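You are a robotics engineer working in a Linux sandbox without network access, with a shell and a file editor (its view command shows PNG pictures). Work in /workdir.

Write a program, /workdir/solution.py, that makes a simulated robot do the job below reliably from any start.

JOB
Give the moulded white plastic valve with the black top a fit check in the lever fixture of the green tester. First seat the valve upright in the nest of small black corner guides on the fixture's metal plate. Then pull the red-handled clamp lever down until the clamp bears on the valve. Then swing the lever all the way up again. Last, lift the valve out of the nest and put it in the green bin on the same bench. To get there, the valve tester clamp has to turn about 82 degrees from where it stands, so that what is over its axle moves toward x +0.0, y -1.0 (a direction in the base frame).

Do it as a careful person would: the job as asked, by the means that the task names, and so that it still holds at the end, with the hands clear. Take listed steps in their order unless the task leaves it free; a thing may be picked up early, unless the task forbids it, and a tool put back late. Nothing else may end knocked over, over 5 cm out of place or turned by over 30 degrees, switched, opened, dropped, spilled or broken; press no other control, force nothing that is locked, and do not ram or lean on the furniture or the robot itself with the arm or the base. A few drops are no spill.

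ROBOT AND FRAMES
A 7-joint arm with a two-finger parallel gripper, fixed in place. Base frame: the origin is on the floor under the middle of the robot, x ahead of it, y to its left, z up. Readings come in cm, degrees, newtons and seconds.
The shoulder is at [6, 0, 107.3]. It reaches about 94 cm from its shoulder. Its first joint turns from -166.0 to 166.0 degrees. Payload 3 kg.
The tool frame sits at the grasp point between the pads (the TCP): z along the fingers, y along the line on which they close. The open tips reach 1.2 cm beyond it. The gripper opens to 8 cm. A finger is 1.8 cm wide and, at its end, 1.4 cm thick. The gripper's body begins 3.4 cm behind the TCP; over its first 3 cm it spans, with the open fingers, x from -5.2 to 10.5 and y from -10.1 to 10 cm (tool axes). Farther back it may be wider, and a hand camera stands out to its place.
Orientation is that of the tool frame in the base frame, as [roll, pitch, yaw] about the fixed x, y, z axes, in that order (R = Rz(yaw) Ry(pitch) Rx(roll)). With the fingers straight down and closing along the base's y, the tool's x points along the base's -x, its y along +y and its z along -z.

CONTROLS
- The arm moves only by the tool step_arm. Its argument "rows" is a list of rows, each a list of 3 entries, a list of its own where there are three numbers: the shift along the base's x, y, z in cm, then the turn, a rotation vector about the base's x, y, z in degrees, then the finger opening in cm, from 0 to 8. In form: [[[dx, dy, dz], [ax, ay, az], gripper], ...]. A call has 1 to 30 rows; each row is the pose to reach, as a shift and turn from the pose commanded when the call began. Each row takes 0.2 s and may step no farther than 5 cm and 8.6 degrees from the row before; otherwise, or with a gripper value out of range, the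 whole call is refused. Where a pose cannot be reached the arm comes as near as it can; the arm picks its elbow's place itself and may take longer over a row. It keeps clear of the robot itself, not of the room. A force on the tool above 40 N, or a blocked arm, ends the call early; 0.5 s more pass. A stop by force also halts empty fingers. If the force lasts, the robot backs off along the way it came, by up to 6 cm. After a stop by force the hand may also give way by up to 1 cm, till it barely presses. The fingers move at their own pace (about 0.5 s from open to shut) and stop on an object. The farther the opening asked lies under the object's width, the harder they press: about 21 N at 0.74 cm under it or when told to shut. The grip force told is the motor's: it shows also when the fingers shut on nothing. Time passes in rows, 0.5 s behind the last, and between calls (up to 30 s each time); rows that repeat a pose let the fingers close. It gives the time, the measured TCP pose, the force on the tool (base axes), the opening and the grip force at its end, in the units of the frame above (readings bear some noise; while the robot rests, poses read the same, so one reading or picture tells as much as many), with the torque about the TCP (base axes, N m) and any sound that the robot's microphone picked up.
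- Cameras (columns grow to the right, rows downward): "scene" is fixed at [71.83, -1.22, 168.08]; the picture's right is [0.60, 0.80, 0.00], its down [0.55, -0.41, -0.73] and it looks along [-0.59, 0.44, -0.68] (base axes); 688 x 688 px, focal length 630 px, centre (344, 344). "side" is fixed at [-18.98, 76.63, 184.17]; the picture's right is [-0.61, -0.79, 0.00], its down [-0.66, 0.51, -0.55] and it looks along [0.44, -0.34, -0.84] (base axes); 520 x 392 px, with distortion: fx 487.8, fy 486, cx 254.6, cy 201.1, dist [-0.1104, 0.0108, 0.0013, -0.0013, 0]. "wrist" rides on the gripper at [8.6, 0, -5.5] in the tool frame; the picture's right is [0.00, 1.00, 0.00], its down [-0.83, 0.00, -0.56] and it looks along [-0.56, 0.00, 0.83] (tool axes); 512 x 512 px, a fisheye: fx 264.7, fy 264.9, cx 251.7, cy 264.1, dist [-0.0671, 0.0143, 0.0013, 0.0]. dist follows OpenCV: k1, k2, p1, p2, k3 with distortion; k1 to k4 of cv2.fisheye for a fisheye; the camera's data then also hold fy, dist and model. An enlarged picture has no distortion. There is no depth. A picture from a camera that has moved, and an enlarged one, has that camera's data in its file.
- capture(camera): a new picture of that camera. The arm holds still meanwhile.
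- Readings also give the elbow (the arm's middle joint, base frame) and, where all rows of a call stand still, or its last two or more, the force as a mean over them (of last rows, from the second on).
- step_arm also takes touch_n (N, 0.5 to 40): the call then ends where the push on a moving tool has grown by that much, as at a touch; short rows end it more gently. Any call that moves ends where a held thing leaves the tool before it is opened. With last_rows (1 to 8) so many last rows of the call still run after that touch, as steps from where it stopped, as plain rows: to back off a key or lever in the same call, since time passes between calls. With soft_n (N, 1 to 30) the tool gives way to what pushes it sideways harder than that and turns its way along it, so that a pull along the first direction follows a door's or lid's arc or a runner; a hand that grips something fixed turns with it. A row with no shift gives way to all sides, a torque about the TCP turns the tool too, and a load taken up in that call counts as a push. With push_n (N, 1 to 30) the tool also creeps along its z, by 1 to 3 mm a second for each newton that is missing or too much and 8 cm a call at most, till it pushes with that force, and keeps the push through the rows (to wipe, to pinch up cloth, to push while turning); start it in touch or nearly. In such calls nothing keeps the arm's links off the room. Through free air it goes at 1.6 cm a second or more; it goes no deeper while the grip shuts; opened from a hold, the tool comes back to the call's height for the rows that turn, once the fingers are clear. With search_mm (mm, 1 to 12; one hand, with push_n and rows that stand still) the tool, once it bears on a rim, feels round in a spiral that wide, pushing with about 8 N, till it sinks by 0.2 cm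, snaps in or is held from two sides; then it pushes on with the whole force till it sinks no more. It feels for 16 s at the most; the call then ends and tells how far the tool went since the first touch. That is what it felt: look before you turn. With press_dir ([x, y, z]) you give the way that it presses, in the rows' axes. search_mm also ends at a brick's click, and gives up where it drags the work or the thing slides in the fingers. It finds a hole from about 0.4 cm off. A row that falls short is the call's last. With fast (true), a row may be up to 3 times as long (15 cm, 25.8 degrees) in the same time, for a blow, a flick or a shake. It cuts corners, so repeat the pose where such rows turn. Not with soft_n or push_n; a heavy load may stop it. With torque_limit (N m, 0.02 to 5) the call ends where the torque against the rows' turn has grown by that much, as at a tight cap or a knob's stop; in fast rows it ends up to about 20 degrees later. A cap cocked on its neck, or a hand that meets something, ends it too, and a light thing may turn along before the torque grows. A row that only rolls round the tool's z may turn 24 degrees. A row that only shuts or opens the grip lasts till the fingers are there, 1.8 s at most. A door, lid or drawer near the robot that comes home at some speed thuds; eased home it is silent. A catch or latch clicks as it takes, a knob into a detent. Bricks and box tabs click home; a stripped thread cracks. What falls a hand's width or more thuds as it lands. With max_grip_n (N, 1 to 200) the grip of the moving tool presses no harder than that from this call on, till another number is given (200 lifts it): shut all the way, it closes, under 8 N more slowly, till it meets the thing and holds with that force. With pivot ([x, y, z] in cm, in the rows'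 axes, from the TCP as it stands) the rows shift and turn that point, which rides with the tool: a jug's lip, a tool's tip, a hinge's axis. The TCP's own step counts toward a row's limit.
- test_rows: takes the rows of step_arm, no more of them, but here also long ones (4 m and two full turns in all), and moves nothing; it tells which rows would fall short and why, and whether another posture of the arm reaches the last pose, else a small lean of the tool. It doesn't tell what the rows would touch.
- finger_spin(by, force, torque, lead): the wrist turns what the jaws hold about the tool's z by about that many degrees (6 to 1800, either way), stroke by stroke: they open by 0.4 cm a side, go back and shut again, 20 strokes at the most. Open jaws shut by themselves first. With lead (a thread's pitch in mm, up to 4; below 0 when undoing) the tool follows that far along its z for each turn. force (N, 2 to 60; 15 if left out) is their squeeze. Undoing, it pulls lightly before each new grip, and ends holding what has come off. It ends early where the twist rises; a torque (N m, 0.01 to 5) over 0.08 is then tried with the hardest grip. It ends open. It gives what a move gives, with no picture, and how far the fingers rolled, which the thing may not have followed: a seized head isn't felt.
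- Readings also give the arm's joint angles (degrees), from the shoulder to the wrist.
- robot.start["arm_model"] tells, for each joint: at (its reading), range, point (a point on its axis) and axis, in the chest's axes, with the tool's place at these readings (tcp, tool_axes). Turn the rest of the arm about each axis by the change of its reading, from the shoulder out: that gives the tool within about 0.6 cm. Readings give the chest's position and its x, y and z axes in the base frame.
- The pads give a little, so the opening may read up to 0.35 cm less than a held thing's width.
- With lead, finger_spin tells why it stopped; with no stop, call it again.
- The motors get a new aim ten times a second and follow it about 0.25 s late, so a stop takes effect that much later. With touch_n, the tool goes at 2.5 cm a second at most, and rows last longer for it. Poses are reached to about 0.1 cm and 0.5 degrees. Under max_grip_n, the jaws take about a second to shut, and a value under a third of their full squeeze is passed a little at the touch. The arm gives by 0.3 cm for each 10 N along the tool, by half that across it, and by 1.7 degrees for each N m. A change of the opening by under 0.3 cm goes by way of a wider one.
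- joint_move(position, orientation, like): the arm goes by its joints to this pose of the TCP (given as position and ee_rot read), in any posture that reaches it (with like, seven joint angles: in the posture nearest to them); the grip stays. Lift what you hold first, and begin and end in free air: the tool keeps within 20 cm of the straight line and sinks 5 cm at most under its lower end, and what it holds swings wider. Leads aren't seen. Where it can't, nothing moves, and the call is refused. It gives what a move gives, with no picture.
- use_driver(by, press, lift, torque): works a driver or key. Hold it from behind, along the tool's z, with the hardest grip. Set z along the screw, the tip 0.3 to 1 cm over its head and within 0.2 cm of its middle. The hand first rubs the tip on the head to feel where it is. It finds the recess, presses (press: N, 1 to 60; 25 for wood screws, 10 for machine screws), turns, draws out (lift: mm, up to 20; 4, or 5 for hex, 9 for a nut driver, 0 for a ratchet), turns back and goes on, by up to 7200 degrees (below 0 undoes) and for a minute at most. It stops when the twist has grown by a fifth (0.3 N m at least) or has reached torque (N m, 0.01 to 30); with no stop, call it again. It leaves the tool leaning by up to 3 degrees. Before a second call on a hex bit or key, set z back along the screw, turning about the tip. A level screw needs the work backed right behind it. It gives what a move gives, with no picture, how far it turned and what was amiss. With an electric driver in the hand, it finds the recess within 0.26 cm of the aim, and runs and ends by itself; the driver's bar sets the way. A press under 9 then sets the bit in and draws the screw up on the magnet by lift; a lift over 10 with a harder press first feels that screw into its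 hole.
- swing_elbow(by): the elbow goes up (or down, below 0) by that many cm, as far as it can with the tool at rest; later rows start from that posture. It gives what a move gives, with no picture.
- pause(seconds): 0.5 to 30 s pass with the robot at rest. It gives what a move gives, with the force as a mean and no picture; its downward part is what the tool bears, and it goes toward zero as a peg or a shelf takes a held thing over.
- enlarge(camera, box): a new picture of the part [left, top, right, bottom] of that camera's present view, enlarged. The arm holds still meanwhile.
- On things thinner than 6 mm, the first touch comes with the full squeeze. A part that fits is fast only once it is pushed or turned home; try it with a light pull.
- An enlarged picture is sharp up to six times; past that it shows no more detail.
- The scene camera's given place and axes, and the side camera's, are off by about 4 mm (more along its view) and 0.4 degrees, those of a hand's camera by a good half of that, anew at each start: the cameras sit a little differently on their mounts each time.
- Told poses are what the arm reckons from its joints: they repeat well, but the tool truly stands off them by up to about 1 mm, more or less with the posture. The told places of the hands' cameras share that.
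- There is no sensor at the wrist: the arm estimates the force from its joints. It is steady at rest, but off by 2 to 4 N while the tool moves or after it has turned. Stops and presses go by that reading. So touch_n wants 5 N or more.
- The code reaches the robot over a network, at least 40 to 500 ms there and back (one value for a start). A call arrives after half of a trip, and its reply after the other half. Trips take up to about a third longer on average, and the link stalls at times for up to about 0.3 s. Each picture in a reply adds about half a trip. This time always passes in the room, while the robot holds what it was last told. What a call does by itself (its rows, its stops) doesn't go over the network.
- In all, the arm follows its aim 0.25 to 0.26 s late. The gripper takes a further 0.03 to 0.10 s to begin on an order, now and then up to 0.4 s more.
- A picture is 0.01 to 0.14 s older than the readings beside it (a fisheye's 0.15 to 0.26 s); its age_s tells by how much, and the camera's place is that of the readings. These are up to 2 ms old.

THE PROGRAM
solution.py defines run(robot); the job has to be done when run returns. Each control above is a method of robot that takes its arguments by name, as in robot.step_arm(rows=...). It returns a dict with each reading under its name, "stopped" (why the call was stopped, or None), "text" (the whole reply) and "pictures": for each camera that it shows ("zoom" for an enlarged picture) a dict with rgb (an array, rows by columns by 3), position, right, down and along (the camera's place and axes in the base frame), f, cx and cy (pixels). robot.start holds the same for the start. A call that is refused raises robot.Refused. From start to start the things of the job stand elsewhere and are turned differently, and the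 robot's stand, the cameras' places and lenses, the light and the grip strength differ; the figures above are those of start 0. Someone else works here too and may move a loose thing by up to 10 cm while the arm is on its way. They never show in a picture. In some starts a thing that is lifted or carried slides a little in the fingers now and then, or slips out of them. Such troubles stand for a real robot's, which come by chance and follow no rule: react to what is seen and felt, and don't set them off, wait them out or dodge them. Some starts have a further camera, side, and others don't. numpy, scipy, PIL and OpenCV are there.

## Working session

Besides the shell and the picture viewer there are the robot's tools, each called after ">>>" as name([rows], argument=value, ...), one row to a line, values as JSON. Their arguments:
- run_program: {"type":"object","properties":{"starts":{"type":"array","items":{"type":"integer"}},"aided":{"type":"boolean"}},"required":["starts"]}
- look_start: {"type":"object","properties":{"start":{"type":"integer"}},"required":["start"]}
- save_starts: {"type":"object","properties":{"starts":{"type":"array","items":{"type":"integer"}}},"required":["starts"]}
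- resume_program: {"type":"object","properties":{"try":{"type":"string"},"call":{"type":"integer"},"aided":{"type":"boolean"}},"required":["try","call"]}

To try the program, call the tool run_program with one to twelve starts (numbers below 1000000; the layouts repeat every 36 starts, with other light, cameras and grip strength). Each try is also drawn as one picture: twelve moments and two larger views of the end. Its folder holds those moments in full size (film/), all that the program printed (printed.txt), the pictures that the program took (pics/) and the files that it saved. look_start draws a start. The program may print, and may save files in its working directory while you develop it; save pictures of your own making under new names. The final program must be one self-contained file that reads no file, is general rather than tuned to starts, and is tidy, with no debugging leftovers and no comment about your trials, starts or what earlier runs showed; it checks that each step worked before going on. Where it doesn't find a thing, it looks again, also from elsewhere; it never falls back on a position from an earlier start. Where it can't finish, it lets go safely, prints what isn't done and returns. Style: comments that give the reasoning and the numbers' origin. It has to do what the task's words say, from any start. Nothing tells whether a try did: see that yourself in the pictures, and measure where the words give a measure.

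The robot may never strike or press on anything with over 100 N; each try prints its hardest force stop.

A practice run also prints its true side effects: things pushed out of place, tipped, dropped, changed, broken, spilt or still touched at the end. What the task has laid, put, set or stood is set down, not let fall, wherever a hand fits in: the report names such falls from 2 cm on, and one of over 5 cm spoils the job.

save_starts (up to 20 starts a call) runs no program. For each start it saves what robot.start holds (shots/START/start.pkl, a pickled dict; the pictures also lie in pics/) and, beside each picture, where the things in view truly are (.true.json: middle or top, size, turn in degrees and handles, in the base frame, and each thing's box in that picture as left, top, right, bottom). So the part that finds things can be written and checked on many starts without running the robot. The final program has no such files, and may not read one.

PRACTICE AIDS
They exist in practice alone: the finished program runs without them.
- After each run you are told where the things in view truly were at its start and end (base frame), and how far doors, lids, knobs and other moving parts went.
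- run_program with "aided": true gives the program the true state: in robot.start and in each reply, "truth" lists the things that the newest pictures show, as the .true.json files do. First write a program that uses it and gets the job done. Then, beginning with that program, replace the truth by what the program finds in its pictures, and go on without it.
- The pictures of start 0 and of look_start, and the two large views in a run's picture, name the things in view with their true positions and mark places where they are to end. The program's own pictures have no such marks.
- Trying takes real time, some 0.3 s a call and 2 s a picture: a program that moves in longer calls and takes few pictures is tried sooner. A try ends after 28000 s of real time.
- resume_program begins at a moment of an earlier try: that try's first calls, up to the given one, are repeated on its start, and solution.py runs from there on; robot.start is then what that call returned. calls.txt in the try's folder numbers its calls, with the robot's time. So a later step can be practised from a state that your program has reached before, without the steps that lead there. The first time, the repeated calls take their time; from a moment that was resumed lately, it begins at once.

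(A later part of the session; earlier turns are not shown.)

>>> run_program(starts=[61,62,63,64,65,66,67,68,69,70,72,73], aided=true)

```text
start 61: the program ran to its end; ended at 184 s after 98 calls; force stops 0; side effects: none; picture: runs/031_start61/film.png
truly, at the start (base frame, cm): solenoid valve middle [3.4, 38.0, 88.3], turned -164.0 degrees; valve tester nest top [15.0, 63.0, 87.0], turned 0.0 degrees; valve tester clamp middle [15.0, 69.5, 106.8], turned to 85.0 degrees (shut -3.0, open 85.0); parts bin middle [35.6, 40.1, 88.0], turned -150.0 degrees; valve tester power switch middle [31.7, 54.9, 95.0], turned to 90.0 degrees (shut 0.0, open 90.0); valve tester air dial middle [39.5, 54.9, 95.0], turned to 0.0 degrees (shut 0.0, open 120.0); valve tester start button middle [47.3, 55.4, 95.0], slid to -0.0 (shut 0.0, open 0.4)
truly, at the end (base frame, cm): solenoid valve middle [35.5, 40.0, 88.6], turned 149.0 degrees; valve tester nest top [15.0, 63.0, 87.0], turned 0.0 degrees; valve tester clamp middle [15.0, 69.5, 106.8], turned to 85.0 degrees (shut -3.0, open 85.0); parts bin middle [35.6, 40.1, 88.0], turned -150.0 degrees; valve tester power switch middle [31.7, 54.9, 95.0], turned to 90.0 degrees (shut 0.0, open 90.0); valve tester air dial middle [39.5, 54.9, 95.0], turned to 0.0 degrees (shut 0.0, open 120.0); valve tester start button middle [47.3, 55.4, 95.0], slid to -0.0 (shut 0.0, open 0.4); valve tester right sealing cup middle [22.0, 63.0, 88.7], slid to -0.0 (shut 0.0, open 2.6); hose cuff middle [1.0, 31.8, 87.7], turned 90.0 degrees; valve tester left sealing cup middle [8.0, 63.0, 88.7], slid to -0.0 (shut 0.0, open 2.6)
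truly, parts that move: valve tester clamp turns from -3 (shut) to 85 (open) degrees: 85 at the start, -0.7 to 85 on the way, 85 at the end; valve tester power switch turns from 0 (shut) to 90 (open) degrees: 90 at the start, 90 to 90 on the way, 90 at the end; valve tester air dial turns from 0 (shut) to 120 (open) degrees: 0 at the start, 0 to 0 on the way, 0 at the end; valve tester start button slides from 0 (shut) to 4 (open) mm: -0 at the start, -0 to -0 on the way, -0 at the end; valve tester right sealing cup slides from 0 (shut) to 26 (open) mm: -0 at the start, -0 to -0 on the way, -0 at the end; valve tester left sealing cup slides from 0 (shut) to 26 (open) mm: -0 at the start, -0 to -0 on the way, -0 at the end; valve bench top drawer slides from 0 (shut) to 382 (open) mm: 0 at the start, 0 to 0 on the way, 0 at the end; valve bench middle drawer slides from 0 (shut) to 382 (open) mm: 0 at the start, 0 to 0 on the way, 0 at the end
   29 pick False 6.00 [ 87. -28.   8. 168.  14.  27. -24.] 2.99
   35 pick False 6.00 [ 84. -29.  -1. 169.  12.  28. -37.] 3.02
  104 SHORT [ 80.  -4.   1. 141.  11.  20. -19.]  [-0.   0.3  0.6]

start 62: the program ran to its end; ended at 218 s after 109 calls; force stops 0; side effects: none; picture: runs/031_start62/film.png
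truly, at the start (base frame, cm): solenoid valve middle [14.6, 30.1, 88.3], turned -129.0 degrees; valve tester nest top [20.0, 63.0, 87.0], turned 0.0 degrees; valve tester clamp middle [20.0, 69.5, 106.8], turned to 85.0 degrees (shut -3.0, open 85.0); parts bin middle [68.9, 45.9, 88.0], turned 150.0 degrees
truly, at the end (base frame, cm): solenoid valve middle [68.8, 45.9, 88.6], turned -31.0 degrees; valve tester nest top [20.0, 63.0, 87.0], turned 0.0 degrees; valve tester clamp middle [20.0, 69.5, 106.8], turned to 85.0 degrees (shut -3.0, open 85.0); parts bin middle [68.9, 45.9, 88.0], turned 150.0 degrees; valve tester start button middle [52.3, 55.4, 95.0], slid to -0.0 (shut 0.0, open 0.4); valve tester air dial middle [44.5, 54.9, 95.0], turned to 0.0 degrees (shut 0.0, open 120.0); valve tester power switch middle [36.7, 54.9, 95.0], turned to 90.0 degrees (shut 0.0, open 90.0); valve tester right sealing cup middle [27.0, 63.0, 88.7], slid to -0.0 (shut 0.0, open 2.6)
truly, parts that move: valve tester clamp turns from -3 (shut) to 85 (open) degrees: 85 at the start, -0.7 to 85 on the way, 85 at the end; valve tester power switch turns from 0 (shut) to 90 (open) degrees: 90 at the start, 90 to 90 on the way, 90 at the end; valve tester air dial turns from 0 (shut) to 120 (open) degrees: 0 at the start, 0 to 0 on the way, 0 at the end; valve tester start button slides from 0 (shut) to 4 (open) mm: -0 at the start, -0 to -0 on the way, -0 at the end; valve tester right sealing cup slides from 0 (shut) to 26 (open) mm: -0 at the start, -0 to -0 on the way, -0 at the end; valve tester left sealing cup slides from 0 (shut) to 26 (open) mm: -0 at the start, -0 to -0 on the way, -0 at the end; brush balancer turntable turns from 0 (shut) to 360 (open) degrees: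 0 at the start, 0 to 0 on the way, 0 at the end

start 63: the program ran to its end; ended at 207 s after 108 calls; force stops 0; side effects: none; picture: runs/031_start63/film.png
truly, at the start (base frame, cm): solenoid valve middle [45.5, 6.6, 88.3], turned 74.0 degrees; valve tester nest top [65.8, 30.4, 87.0], turned -45.0 degrees; valve tester clamp middle [70.3, 35.0, 106.8], turned to 85.0 degrees (shut -3.0, open 85.0); parts bin middle [78.6, -16.8, 88.0], turned 140.0 degrees
truly, at the end (base frame, cm): solenoid valve middle [78.6, -17.1, 88.6], turned 79.0 degrees; valve tester nest top [65.8, 30.4, 87.0], turned -45.0 degrees; valve tester clamp middle [70.3, 35.0, 106.8], turned to 85.0 degrees (shut -3.0, open 85.0); parts bin middle [78.6, -16.8, 88.0], turned 140.0 degrees; valve tester start button middle [83.2, 2.2, 95.0], slid to -0.0 (shut 0.0, open 0.4); valve tester air dial middle [77.4, 7.3, 95.0], turned to 0.0 degrees (shut 0.0, open 120.0); valve tester power switch middle [71.8, 12.9, 95.0], turned to 90.0 degrees (shut 0.0, open 90.0); valve tester right sealing cup middle [70.7, 25.5, 88.7], slid to -0.0 (shut 0.0, open 2.6)
truly, parts that move: valve tester clamp turns from -3 (shut) to 85 (open) degrees: 85 at the start, -0.7 to 85 on the way, 85 at the end; valve tester power switch turns from 0 (shut) to 90 (open) degrees: 90 at the start, 90 to 90 on the way, 90 at the end; valve tester air dial turns from 0 (shut) to 120 (open) degrees: 0 at the start, 0 to 0 on the way, 0 at the end; valve tester right sealing cup slides from 0 (shut) to 26 (open) mm: -0 at the start, -0 to -0 on the way, -0 at the end; valve tester start button slides from 0 (shut) to 4 (open) mm: -0 at the start, -0 to -0 on the way, -0 at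 the end; valve tester left sealing cup slides from 0 (shut) to 26 (open) mm: -0 at the start, -0 to -0 on the way, -0 at the end; valve bench top drawer slides from 0 (shut) to 382 (open) mm: 0 at the start, 0 to 0 on the way, 0 at the end; valve bench middle drawer slides from 0 (shut) to 382 (open) mm: 0 at the start, 0 to 0 on the way, 0 at the end
  141 grasp ('side 180 lean 28 at [0.  0.  1.5]', 15, 'skew', 0) 54
  152 pick False 5.99 [ -2.  15.  28. 126.   5.  14. -23.] 0.00

start 64: the program ran to its end; ended at 181 s after 99 calls; force stops 0; side effects: none; picture: runs/031_start64/film.png
truly, at the start (base frame, cm): solenoid valve middle [37.1, 21.6, 88.3], turned -5.0 degrees; valve tester nest top [58.7, 30.4, 87.0], turned -45.0 degrees; valve tester clamp middle [63.3, 35.0, 106.8], turned to 85.0 degrees (shut -3.0, open 85.0); parts bin middle [46.2, 2.2, 88.0], turned -52.0 degrees; valve tester power switch middle [64.8, 12.9, 95.0], turned to 90.0 degrees (shut 0.0, open 90.0); valve tester air dial middle [70.3, 7.4, 95.0], turned to 0.0 degrees (shut 0.0, open 120.0); valve tester start button middle [76.2, 2.2, 95.0], slid to -0.0 (shut 0.0, open 0.4)
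truly, at the end (base frame, cm): solenoid valve middle [46.0, 2.2, 88.6], turned -52.0 degrees; valve tester nest top [58.7, 30.4, 87.0], turned -45.0 degrees; valve tester clamp middle [63.3, 35.0, 106.8], turned to 85.0 degrees (shut -3.0, open 85.0); parts bin middle [46.2, 2.2, 88.0], turned -52.0 degrees; valve tester power switch middle [64.8, 12.9, 95.0], turned to 90.0 degrees (shut 0.0, open 90.0); valve tester air dial middle [70.3, 7.4, 95.0], turned to 0.0 degrees (shut 0.0, open 120.0); valve tester start button middle [76.2, 2.2, 95.0], slid to -0.0 (shut 0.0, open 0.4); valve tester right sealing cup middle [63.6, 25.5, 88.7], slid to -0.0 (shut 0.0, open 2.6); hose cuff middle [28.8, 24.9, 87.7], turned 45.0 degrees; valve tester left sealing cup middle [53.8, 35.3, 88.7], slid to -0.0 (shut 0.0, open 2.6)
truly, parts that move: valve tester clamp turns from -3 (shut) to 85 (open) degrees: 85 at the start, -0.7 to 85 on the way, 85 at the end; valve tester power switch turns from 0 (shut) to 90 (open) degrees: 90 at the start, 90 to 90 on the way, 90 at the end; valve tester air dial turns from 0 (shut) to 120 (open) degrees: 0 at the start, 0 to 0 on the way, 0 at the end; valve tester start button slides from 0 (shut) to 4 (open) mm: -0 at the start, -0 to -0 on the way, -0 at the end; valve tester right sealing cup slides from 0 (shut) to 26 (open) mm: -0 at the start, -0 to -0 on the way, -0 at the end; valve tester left sealing cup slides from 0 (shut) to 26 (open) mm: -0 at the start, -0 to -0 on the way, -0 at the end; valve bench middle drawer slides from 0 (shut) to 382 (open) mm: 0 at the start, 0 to 0 on the way, 0 at the end
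   31 pick False 6.00 [ 32. -25.  -2. 164.  19.  34. -69.] 0.76
   31 grasp ('side -0 lean 14 at [0.  0.  1.5]', 63, 'skew', 15) 2
  104 SHORT [ 32.  -8.  -5. 146.  17.  21. -32.]  [0.2 0.2 0.7]

start 65: the program ran to its end; ended at 248 s after 121 calls; force stops 0; side effects: none; picture: runs/031_start65/film.png
truly, at the start (base frame, cm): solenoid valve middle [28.2, 48.2, 88.3], turned -162.0 degrees; valve tester nest top [20.0, 68.0, 87.0], turned 0.0 degrees; valve tester clamp middle [20.0, 74.5, 106.8], turned to 85.0 degrees (shut -3.0, open 85.0); parts bin middle [61.3, 44.9, 88.0], turned 156.0 degrees; cable offcut middle [-36.0, 46.0, 85.4]; cable offcut middle [-36.0, 39.1, 85.4]
truly, at the end (base frame, cm): solenoid valve middle [61.6, 45.1, 88.6], turned 155.0 degrees; valve tester nest top [20.0, 68.0, 87.0], turned 0.0 degrees; valve tester clamp middle [20.0, 74.5, 106.8], turned to 85.0 degrees (shut -3.0, open 85.0); parts bin middle [61.3, 44.9, 88.0], turned 156.0 degrees; valve tester start button middle [52.3, 60.4, 95.0], slid to -0.0 (shut 0.0, open 0.4); valve tester air dial middle [44.5, 59.9, 95.0], turned to 0.0 degrees (shut 0.0, open 120.0); valve tester power switch middle [36.7, 59.9, 95.0], turned to 90.0 degrees (shut 0.0, open 90.0); hose cuff middle [16.6, 43.0, 87.7], turned 90.0 degrees; valve tester right sealing cup middle [27.0, 68.0, 88.7], slid to -0.0 (shut 0.0, open 2.6)
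truly, parts that move: valve tester clamp turns from -3 (shut) to 85 (open) degrees: 85 at the start, -0.7 to 85 on the way, 85 at the end; valve tester power switch turns from 0 (shut) to 90 (open) degrees: 90 at the start, 90 to 90 on the way, 90 at the end; valve tester left sealing cup slides from 0 (shut) to 26 (open) mm: -0 at the start, -0 to -0 on the way, -0 at the end; valve tester right sealing cup slides from 0 (shut) to 26 (open) mm: -0 at the start, -0 to -0 on the way, -0 at the end; valve tester air dial turns from 0 (shut) to 120 (open) degrees: 0 at the start, 0 to 0 on the way, 0 at the end; valve tester start button slides from 0 (shut) to 4 (open) mm: -0 at the start, -0 to -0 on the way, -0 at the end; valve bench top drawer slides from 0 (shut) to 382 (open) mm: 0 at the start, 0 to 0 on the way, 0 at the end; valve bench middle drawer slides from 0 (shut) to 382 (open) mm: 0 at the start, 0 to 0 on the way, 0 at the end
  108 SHORT [ 79.   5.  -3. 130.  14.  24. -25.]  [0.  0.2 0.8]
  173 carry False 2.23 [ 11.5 -15.3   7.4] ya [-0.3  0.4 -1.8]
  173 carry False 2.23 [ 11.5 -15.3   7.4] ya [-0.3  0.4 -1.8]
  173 carry False 2.23 [ 11.5 -15.3   7.4] ya [-0.3  0.4 -1.8]
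  189 valve [0.06, 0.13, 0.13, 0.24] None 
  189 pick False 6.02 [ 72.   7. -11. 130.  14.  30. -34.] 0.00

start 66: the program ran to its end; ended at 214 s after 106 calls; force stops 0; side effects: none; picture: runs/031_start66/film.png
truly, at the start (base frame, cm): solenoid valve middle [39.3, -3.9, 88.3], turned -126.0 degrees; valve tester nest top [63.0, -20.0, 87.0], turned -90.0 degrees; valve tester clamp middle [69.5, -20.0, 106.8], turned to 85.0 degrees (shut -3.0, open 85.0); parts bin middle [41.7, -53.3, 88.0], turned -75.0 degrees
truly, at the end (base frame, cm): solenoid valve middle [41.4, -52.9, 88.6], turned 27.0 degrees; valve tester nest top [63.0, -20.0, 87.0], turned -90.0 degrees; valve tester clamp middle [69.5, -20.0, 106.8], turned to 85.0 degrees (shut -3.0, open 85.0); parts bin middle [41.7, -53.3, 88.0], turned -75.0 degrees; valve tester start button middle [55.4, -52.3, 95.0], slid to -0.0 (shut 0.0, open 0.4); valve tester air dial middle [54.9, -44.5, 95.0], turned to 0.0 degrees (shut 0.0, open 120.0); valve tester power switch middle [54.9, -36.7, 95.0], turned to 90.0 degrees (shut 0.0, open 90.0); valve tester right sealing cup middle [63.0, -27.0, 88.7], slid to -0.0 (shut 0.0, open 2.6)
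truly, parts that move: valve tester clamp turns from -3 (shut) to 85 (open) degrees: 85 at the start, -0.7 to 85 on the way, 85 at the end; valve tester power switch turns from 0 (shut) to 90 (open) degrees: 90 at the start, 90 to 90 on the way, 90 at the end; valve tester air dial turns from 0 (shut) to 120 (open) degrees: 0 at the start, 0 to 0 on the way, 0 at the end; valve tester start button slides from 0 (shut) to 4 (open) mm: -0 at the start, -0 to -0 on the way, -0 at the end; valve tester right sealing cup slides from 0 (shut) to 26 (open) mm: -0 at the start, -0 to -0 on the way, -0 at the end; valve tester left sealing cup slides from 0 (shut) to 26 (open) mm: -0 at the start, -0 to -0 on the way, -0 at the end; valve bench top drawer slides from 0 (shut) to 382 (open) mm: 0 at the start, 0 to 0 on the way, 0 at the end; solder station heat knob turns from 0 (shut) to 270 (open) degrees: 0 at the start, 0 to 0 on the way, 0 at the end
  118 SHORT [-18.  -8.  -5. 145.  21.  24. -41.]  [0.3 0.  0.6]
  156 grasp ('side 180 lean 28 at [0.  0.  1.5]', 9, 'skew', 15) 54

start 67: the program ran to its end; ended at 228 s after 119 calls; force stops 0; side effects: none; picture: runs/031_start67/film.png
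truly, at the start (base frame, cm): solenoid valve middle [4.0, 47.3, 88.3], turned -25.0 degrees; valve tester nest top [20.0, 68.0, 87.0], turned 0.0 degrees; valve tester clamp middle [20.0, 74.5, 106.8], turned to 85.0 degrees (shut -3.0, open 85.0); parts bin middle [67.3, 52.0, 88.0], turned 150.0 degrees; hose cuff middle [15.5, 43.0, 87.7], turned 90.0 degrees; valve tester power switch middle [36.7, 59.9, 95.0], turned to 90.0 degrees (shut 0.0, open 90.0); valve tester left sealing cup middle [13.0, 68.0, 88.7], slid to -0.0 (shut 0.0, open 2.6)
truly, at the end (base frame, cm): solenoid valve middle [66.9, 52.6, 88.6], turned -90.0 degrees; valve tester nest top [20.0, 68.0, 87.0], turned 0.0 degrees; valve tester clamp middle [20.0, 74.5, 106.8], turned to 85.0 degrees (shut -3.0, open 85.0); parts bin middle [67.3, 52.0, 88.0], turned 150.0 degrees; valve tester start button middle [52.3, 60.4, 95.0], slid to -0.0 (shut 0.0, open 0.4); valve tester air dial middle [44.5, 59.9, 95.0], turned to 0.0 degrees (shut 0.0, open 120.0); valve tester power switch middle [36.7, 59.9, 95.0], turned to 90.0 degrees (shut 0.0, open 90.0); valve tester right sealing cup middle [27.0, 68.0, 88.7], slid to -0.0 (shut 0.0, open 2.6)
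truly, parts that move: valve tester clamp turns from -3 (shut) to 85 (open) degrees: 85 at the start, -0.7 to 85 on the way, 85 at the end; valve tester power switch turns from 0 (shut) to 90 (open) degrees: 90 at the start, 90 to 90 on the way, 90 at the end; valve tester left sealing cup slides from 0 (shut) to 26 (open) mm: -0 at the start, -0 to -0 on the way, -0 at the end; valve tester air dial turns from 0 (shut) to 120 (open) degrees: 0 at the start, 0 to 0 on the way, 0 at the end; valve tester start button slides from 0 (shut) to 4 (open) mm: -0 at the start, -0 to -0 on the way, -0 at the end; valve tester right sealing cup slides from 0 (shut) to 26 (open) mm: -0 at the start, -0 to -0 on the way, -0 at the end; solder station heat knob turns from 0 (shut) to 270 (open) degrees: 0 at the start, 0 to 0 on the way, 0 at the end; brush balancer turntable turns from 0 (shut) to 360 (open) degrees: 0 at the start, 0 to 0 on the way, 0 at the end
   98 SHORT [ 54.   6.  23. 130.   8.  23. -21.]  [-0.   0.3  0.7]
  157 pick False 6.00 [ 59.  20.  21. 106.  -6.  43.  -9.] 0.00

start 68: the program ran to its end; ended at 489 s after 204 calls; force stops 0; side effects: none; picture: runs/031_start68/film.png
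truly, at the start (base frame, cm): solenoid valve middle [13.0, 31.2, 88.3], turned 165.0 degrees; valve tester nest top [20.0, 63.0, 87.0], turned 0.0 degrees; valve tester clamp middle [20.0, 69.5, 106.8], turned to 85.0 degrees (shut -3.0, open 85.0); parts bin middle [37.5, 38.1, 88.0], turned 4.0 degrees; valve tester air dial middle [44.5, 54.9, 95.0], turned to 0.0 degrees (shut 0.0, open 120.0); valve tester power switch middle [36.7, 54.9, 95.0], turned to 90.0 degrees (shut 0.0, open 90.0); valve tester start button middle [52.3, 55.4, 95.0], slid to -0.0 (shut 0.0, open 0.4)
truly, at the end (base frame, cm): solenoid valve middle [37.3, 38.6, 88.6], turned -56.0 degrees; valve tester nest top [20.0, 63.0, 87.0], turned 0.0 degrees; valve tester clamp middle [20.0, 69.5, 106.8], turned to 85.0 degrees (shut -3.0, open 85.0); parts bin middle [37.5, 38.1, 88.0], turned 4.0 degrees; valve tester start button middle [52.3, 55.4, 95.0], slid to -0.0 (shut 0.0, open 0.4); valve tester air dial middle [44.5, 54.9, 95.0], turned to 0.0 degrees (shut 0.0, open 120.0); valve tester power switch middle [36.7, 54.9, 95.0], turned to 90.0 degrees (shut 0.0, open 90.0); valve tester right sealing cup middle [27.0, 63.0, 88.7], slid to -0.0 (shut 0.0, open 2.6)
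truly, parts that move: valve tester clamp turns from -3 (shut) to 85 (open) degrees: 85 at the start, -0.7 to 85 on the way, 85 at the end; valve tester air dial turns from 0 (shut) to 120 (open) degrees: 0 at the start, 0 to 0 on the way, 0 at the end; valve tester power switch turns from 0 (shut) to 90 (open) degrees: 90 at the start, 90 to 90 on the way, 90 at the end; valve tester start button slides from 0 (shut) to 4 (open) mm: -0 at the start, -0 to -0 on the way, -0 at the end; valve tester right sealing cup slides from 0 (shut) to 26 (open) mm: -0 at the start, -0 to -0 on the way, -0 at the end; valve tester left sealing cup slides from 0 (shut) to 26 (open) mm: -0 at the start, -0 to -0 on the way, -0 at the end; valve bench top drawer slides from 0 (shut) to 382 (open) mm: 0 at the start, 0 to 0 on the way, 0 at the end; valve bench middle drawer slides from 0 (shut) to 382 (open) mm: 0 at the start, 0 to 0 on the way, 0 at the end
   23 valve [0.4, 0.59] [  4.9 -37.    2.8] yaw -180 tilt 53 err [11.6 -5.2] 15
   23 grasp ('side -0 lean 14 at [-0.  -0.3  2.8]', 198, 'skew', 15) 2
   40 valve [0.01, 0.01, 0.02] None 
   40 pick False 6.01 [  80.  -19.   14.  162.  -46.   70. -131.] 1.92
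   55 valve [0.36, 0.36, 0.45] None 
   55 valve [0.25, 0.25, 0.37] None 
   55 valve [0.18, 0.26, 0.29] None 
   69 valve [0.06, 0.06, 0.11] None 
   69 valve [0.39, 0.56] [  4.8 -37.    2.8] yaw 175 tilt 53 err [11.6 -5.2] 10
   69 grasp ('side -0 lean 14 at [-0.  -0.3  2.8]', 192, 'skew', 15) 2
   87 valve [0.03, 0.02, 0.02] None 
   87 pick False 6.01 [  74.  -20.   19.  163.  -44.   68. -129.] 2.17
  102 valve [0.37, 0.37, 0.47] None 
  102 valve [0.18, 0.25, 0.25, 0.25] None 
  205 SHORT [ 86.  -3. -11. 140.  14.  21. -26.]  [0.  0.3 0.8]
  285 valve [-0.05, 0.04] None 
  285 valve [0.4, 0.54] [  4.9 -37.    2.8] yaw 180 tilt 52 err [-12. -13.] 56
  285 binned False
  285 grasp ('side 180 lean -14 at [-0.  -0.3  2.8]', 17, 'skew', 15) 54
  298 valve [0.1, 0.1, 0.12] None 
  298 pick False 5.98 [ 73. -22.  20. 163. -44.  67.  46.] 2.57
  305 valve [0.37, 0.37, 0.44] [ -5.1 -37.   -0.4] yaw -43 tilt 90 err [-22. -13.] 13
  305 valve [0.29, 0.3, 0.39] None 
  315 valve [0.03, 0.03, 0.09] None 
  315 valve [0.44, 0.44, 0.43] None 
  327 valve [0.38, 0.52] [ 22.6 -37.    2.3] yaw 118 tilt 85 err [  5.7 -13. ] -6
  336 valve [-0.05, -0.03] None 
  336 valve [0.26, 0.26, 0.27] None 
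  346 valve [0.25, 0.25, 0.27] None 
  346 valve [0.2, 0.2, 0.24] None 
  361 valve [0.35, 0.52] [ 22.3 -37.    2.4] yaw 130 tilt 80 err [  5.4 -13. ] 6
  361 drag (array([ 0.9, -4.9,  0. ]), array([ 0.,  0., -1.]))
  373 valve [0.1, 0.2] None 
  373 dragged None
  380 valve [0.47, 0.55] [ 24.1 -37.    0.9] yaw -12 tilt 120 err [  7.2 -13. ] 44
  380 valve [0.5, 0.5, 0.55] None 
  396 valve [-0.04, 0.03] None 
  396 valve [0.33, 0.38, 0.38, 0.45] None 
  414 valve [0.36, 0.36, 0.45] None 
  414 valve [0.23, 0.23, 0.36] None 
  414 grasp ('side -0 lean 0 at [0.  0.  1.5]', -17, 'skew', 0) 54
  461 valve [0.38, 0.38, 0.45] None 
  461 valve [-0.04, -0.02] None 
  482 valve [0.33, 0.49] [ 22.5 -37.    2.4] yaw 127 tilt 81 err [  5.  -12.6] 3

start 69: the program ran to its end; ended at 213 s after 102 calls; force stops 0; side effects: none; picture: runs/031_start69/film.png
truly, at the start (base frame, cm): solenoid valve middle [40.7, 7.7, 88.3], turned -119.0 degrees; valve tester nest top [58.7, 23.3, 87.0], turned -45.0 degrees; valve tester clamp middle [63.3, 27.9, 106.8], turned to 85.0 degrees (shut -3.0, open 85.0); parts bin middle [61.1, -19.2, 88.0], turned -140.0 degrees; valve tester air dial middle [70.3, 0.3, 95.0], turned to 0.0 degrees (shut 0.0, open 120.0); valve tester power switch middle [64.8, 5.8, 95.0], turned to 90.0 degrees (shut 0.0, open 90.0); valve tester start button middle [76.2, -4.9, 95.0], slid to -0.0 (shut 0.0, open 0.4)
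truly, at the end (base frame, cm): solenoid valve middle [60.9, -19.5, 88.6], turned 99.0 degrees; valve tester nest top [58.7, 23.3, 87.0], turned -45.0 degrees; valve tester clamp middle [63.3, 27.9, 106.8], turned to 85.0 degrees (shut -3.0, open 85.0); parts bin middle [61.1, -19.2, 88.0], turned -140.0 degrees; valve tester start button middle [76.2, -4.9, 95.0], slid to -0.0 (shut 0.0, open 0.4); valve tester air dial middle [70.3, 0.3, 95.0], turned to 0.0 degrees (shut 0.0, open 120.0); valve tester power switch middle [64.8, 5.8, 95.0], turned to 90.0 degrees (shut 0.0, open 90.0); valve tester right sealing cup middle [63.6, 18.4, 88.7], slid to -0.0 (shut 0.0, open 2.6)
truly, parts that move: valve tester clamp turns from -3 (shut) to 85 (open) degrees: 85 at the start, -0.6 to 85 on the way, 85 at the end; valve tester air dial turns from 0 (shut) to 120 (open) degrees: 0 at the start, 0 to 0 on the way, 0 at the end; valve tester power switch turns from 0 (shut) to 90 (open) degrees: 90 at the start, 90 to 90 on the way, 90 at the end; valve tester start button slides from 0 (shut) to 4 (open) mm: -0 at the start, -0 to -0 on the way, -0 at the end; valve tester right sealing cup slides from 0 (shut) to 26 (open) mm: -0 at the start, -0 to -0 on the way, -0 at the end; valve tester left sealing cup slides from 0 (shut) to 26 (open) mm: -0 at the start, -0 to -0 on the way, -0 at the end

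start 70: the program ran to its end; ended at 215 s after 106 calls; force stops 0; side effects: none; picture: runs/031_start70/film.png
truly, at the start (base frame, cm): solenoid valve middle [15.3, 41.2, 88.3], turned 56.0 degrees; valve tester nest top [15.0, 63.0, 87.0], turned 0.0 degrees; valve tester clamp middle [15.0, 69.5, 106.8], turned to 85.0 degrees (shut -3.0, open 85.0); parts bin middle [54.8, 46.1, 88.0], turned 172.0 degrees; hose cuff middle [5.4, 38.0, 87.7], turned 90.0 degrees
truly, at the end (base frame, cm): solenoid valve middle [54.6, 45.6, 88.6], turned 103.0 degrees; valve tester nest top [15.0, 63.0, 87.0], turned 0.0 degrees; valve tester clamp middle [15.0, 69.5, 106.8], turned to 85.0 degrees (shut -3.0, open 85.0); parts bin middle [54.8, 46.1, 88.0], turned 172.0 degrees; valve tester start button middle [47.3, 55.4, 95.0], slid to -0.0 (shut 0.0, open 0.4); valve tester air dial middle [39.5, 54.9, 95.0], turned to 0.0 degrees (shut 0.0, open 120.0); valve tester power switch middle [31.7, 54.9, 95.0], turned to 90.0 degrees (shut 0.0, open 90.0)
truly, parts that move: valve tester clamp turns from -3 (shut) to 85 (open) degrees: 85 at the start, -0.7 to 85 on the way, 85 at the end; valve tester power switch turns from 0 (shut) to 90 (open) degrees: 90 at the start, 90 to 90 on the way, 90 at the end; valve tester left sealing cup slides from 0 (shut) to 26 (open) mm: -0 at the start, -0 to -0 on the way, -0 at the end; valve tester right sealing cup slides from 0 (shut) to 26 (open) mm: -0 at the start, -0 to -0 on the way, -0 at the end; valve tester air dial turns from 0 (shut) to 120 (open) degrees: 0 at the start, 0 to 0 on the way, 0 at the end; valve tester start button slides from 0 (shut) to 4 (open) mm: -0 at the start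, -0 to -0 on the way, -0 at the end; valve bench top drawer slides from 0 (shut) to 382 (open) mm: 0 at the start, 0 to 0 on the way, 0 at the end; valve bench middle drawer slides from 0 (shut) to 382 (open) mm: 0 at the start, 0 to 0 on the way, 0 at the end
  160 pick False 6.00 [124.  16. -44. 121.  21.  36. -23.] 0.00
  160 grasp ('side -0 lean 28 at [-0.  -0.3  2.1]', -20, 'skew', 30) 54

start 72: the program ran to its end; ended at 207 s after 96 calls; force stops 0; side effects: none; picture: runs/031_start72/film.png
truly, at the start (base frame, cm): solenoid valve middle [19.6, 35.3, 88.3], turned -67.0 degrees; valve tester nest top [20.0, 68.0, 87.0], turned 0.0 degrees; valve tester clamp middle [20.0, 74.5, 106.8], turned to 85.0 degrees (shut -3.0, open 85.0); parts bin middle [44.5, 46.1, 88.0], turned -47.0 degrees; hose cuff middle [3.1, 43.0, 87.7], turned 90.0 degrees
truly, at the end (base frame, cm): solenoid valve middle [43.7, 46.1, 88.6], turned -47.0 degrees; valve tester nest top [20.0, 68.0, 87.0], turned 0.0 degrees; valve tester clamp middle [20.0, 74.5, 106.8], turned to 85.0 degrees (shut -3.0, open 85.0); parts bin middle [44.5, 46.1, 88.0], turned -47.0 degrees; valve tester start button middle [52.3, 60.4, 95.0], slid to -0.0 (shut 0.0, open 0.4); valve tester air dial middle [44.5, 59.9, 95.0], turned to 0.0 degrees (shut 0.0, open 120.0); valve tester power switch middle [36.7, 59.9, 95.0], turned to 90.0 degrees (shut 0.0, open 90.0); valve tester right sealing cup middle [27.0, 68.0, 88.7], slid to -0.0 (shut 0.0, open 2.6)
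truly, parts that move: valve tester clamp turns from -3 (shut) to 85 (open) degrees: 85 at the start, -0.7 to 85 on the way, 85 at the end; valve tester power switch turns from 0 (shut) to 90 (open) degrees: 90 at the start, 90 to 90 on the way, 90 at the end; valve tester left sealing cup slides from 0 (shut) to 26 (open) mm: -0 at the start, -0 to -0 on the way, -0 at the end; valve tester right sealing cup slides from 0 (shut) to 26 (open) mm: -0 at the start, -0 to -0 on the way, -0 at the end; valve tester air dial turns from 0 (shut) to 120 (open) degrees: 0 at the start, 0 to 0 on the way, 0 at the end; valve tester start button slides from 0 (shut) to 4 (open) mm: -0 at the start, -0 to -0 on the way, -0 at the end; valve bench top drawer slides from 0 (shut) to 382 (open) mm: 0 at the start, 0 to 0 on the way, 0 at the end; valve bench middle drawer slides from 0 (shut) to 382 (open) mm: 0 at the start, 0 to 0 on the way, 0 at the end

start 73: the program ran to its end; ended at 242 s after 110 calls; force stops 0; side effects: none; picture: runs/031_start73/film.png
truly, at the start (base frame, cm): solenoid valve middle [24.0, 29.7, 88.3], turned 29.0 degrees; valve tester nest top [20.0, 63.0, 87.0], turned 0.0 degrees; valve tester clamp middle [20.0, 69.5, 106.8], turned to 85.0 degrees (shut -3.0, open 85.0); parts bin middle [68.7, 43.9, 88.0], turned -123.0 degrees
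truly, at the end (base frame, cm): solenoid valve middle [68.3, 43.9, 88.6], turned -43.0 degrees; valve tester nest top [20.0, 63.0, 87.0], turned 0.0 degrees; valve tester clamp middle [20.0, 69.5, 106.8], turned to 85.0 degrees (shut -3.0, open 85.0); parts bin middle [68.7, 43.9, 88.0], turned -123.0 degrees; valve tester start button middle [52.3, 55.4, 95.0], slid to -0.0 (shut 0.0, open 0.4); valve tester air dial middle [44.5, 54.9, 95.0], turned to 0.0 degrees (shut 0.0, open 120.0); valve tester power switch middle [36.7, 54.9, 95.0], turned to 90.0 degrees (shut 0.0, open 90.0); hose cuff middle [17.7, 38.0, 87.7], turned 90.0 degrees
truly, parts that move: valve tester clamp turns from -3 (shut) to 85 (open) degrees: 85 at the start, -0.7 to 85 on the way, 85 at the end; valve tester power switch turns from 0 (shut) to 90 (open) degrees: 90 at the start, 90 to 90 on the way, 90 at the end; valve tester air dial turns from 0 (shut) to 120 (open) degrees: 0 at the start, 0 to 0 on the way, 0 at the end; valve tester right sealing cup slides from 0 (shut) to 26 (open) mm: -0 at the start, -0 to -0 on the way, -0 at the end; valve tester left sealing cup slides from 0 (shut) to 26 (open) mm: -0 at the start, -0 to -0 on the way, -0 at the end; valve tester start button slides from 0 (shut) to 4 (open) mm: -0 at the start, -0 to -0 on the way, -0 at the end; valve bench top drawer slides from 0 (shut) to 382 (open) mm: 0 at the start, 0 to 0 on the way, 0 at the end; valve bench middle drawer slides from 0 (shut) to 382 (open) mm: 0 at the start, 0 to 0 on the way, 0 at the end
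```

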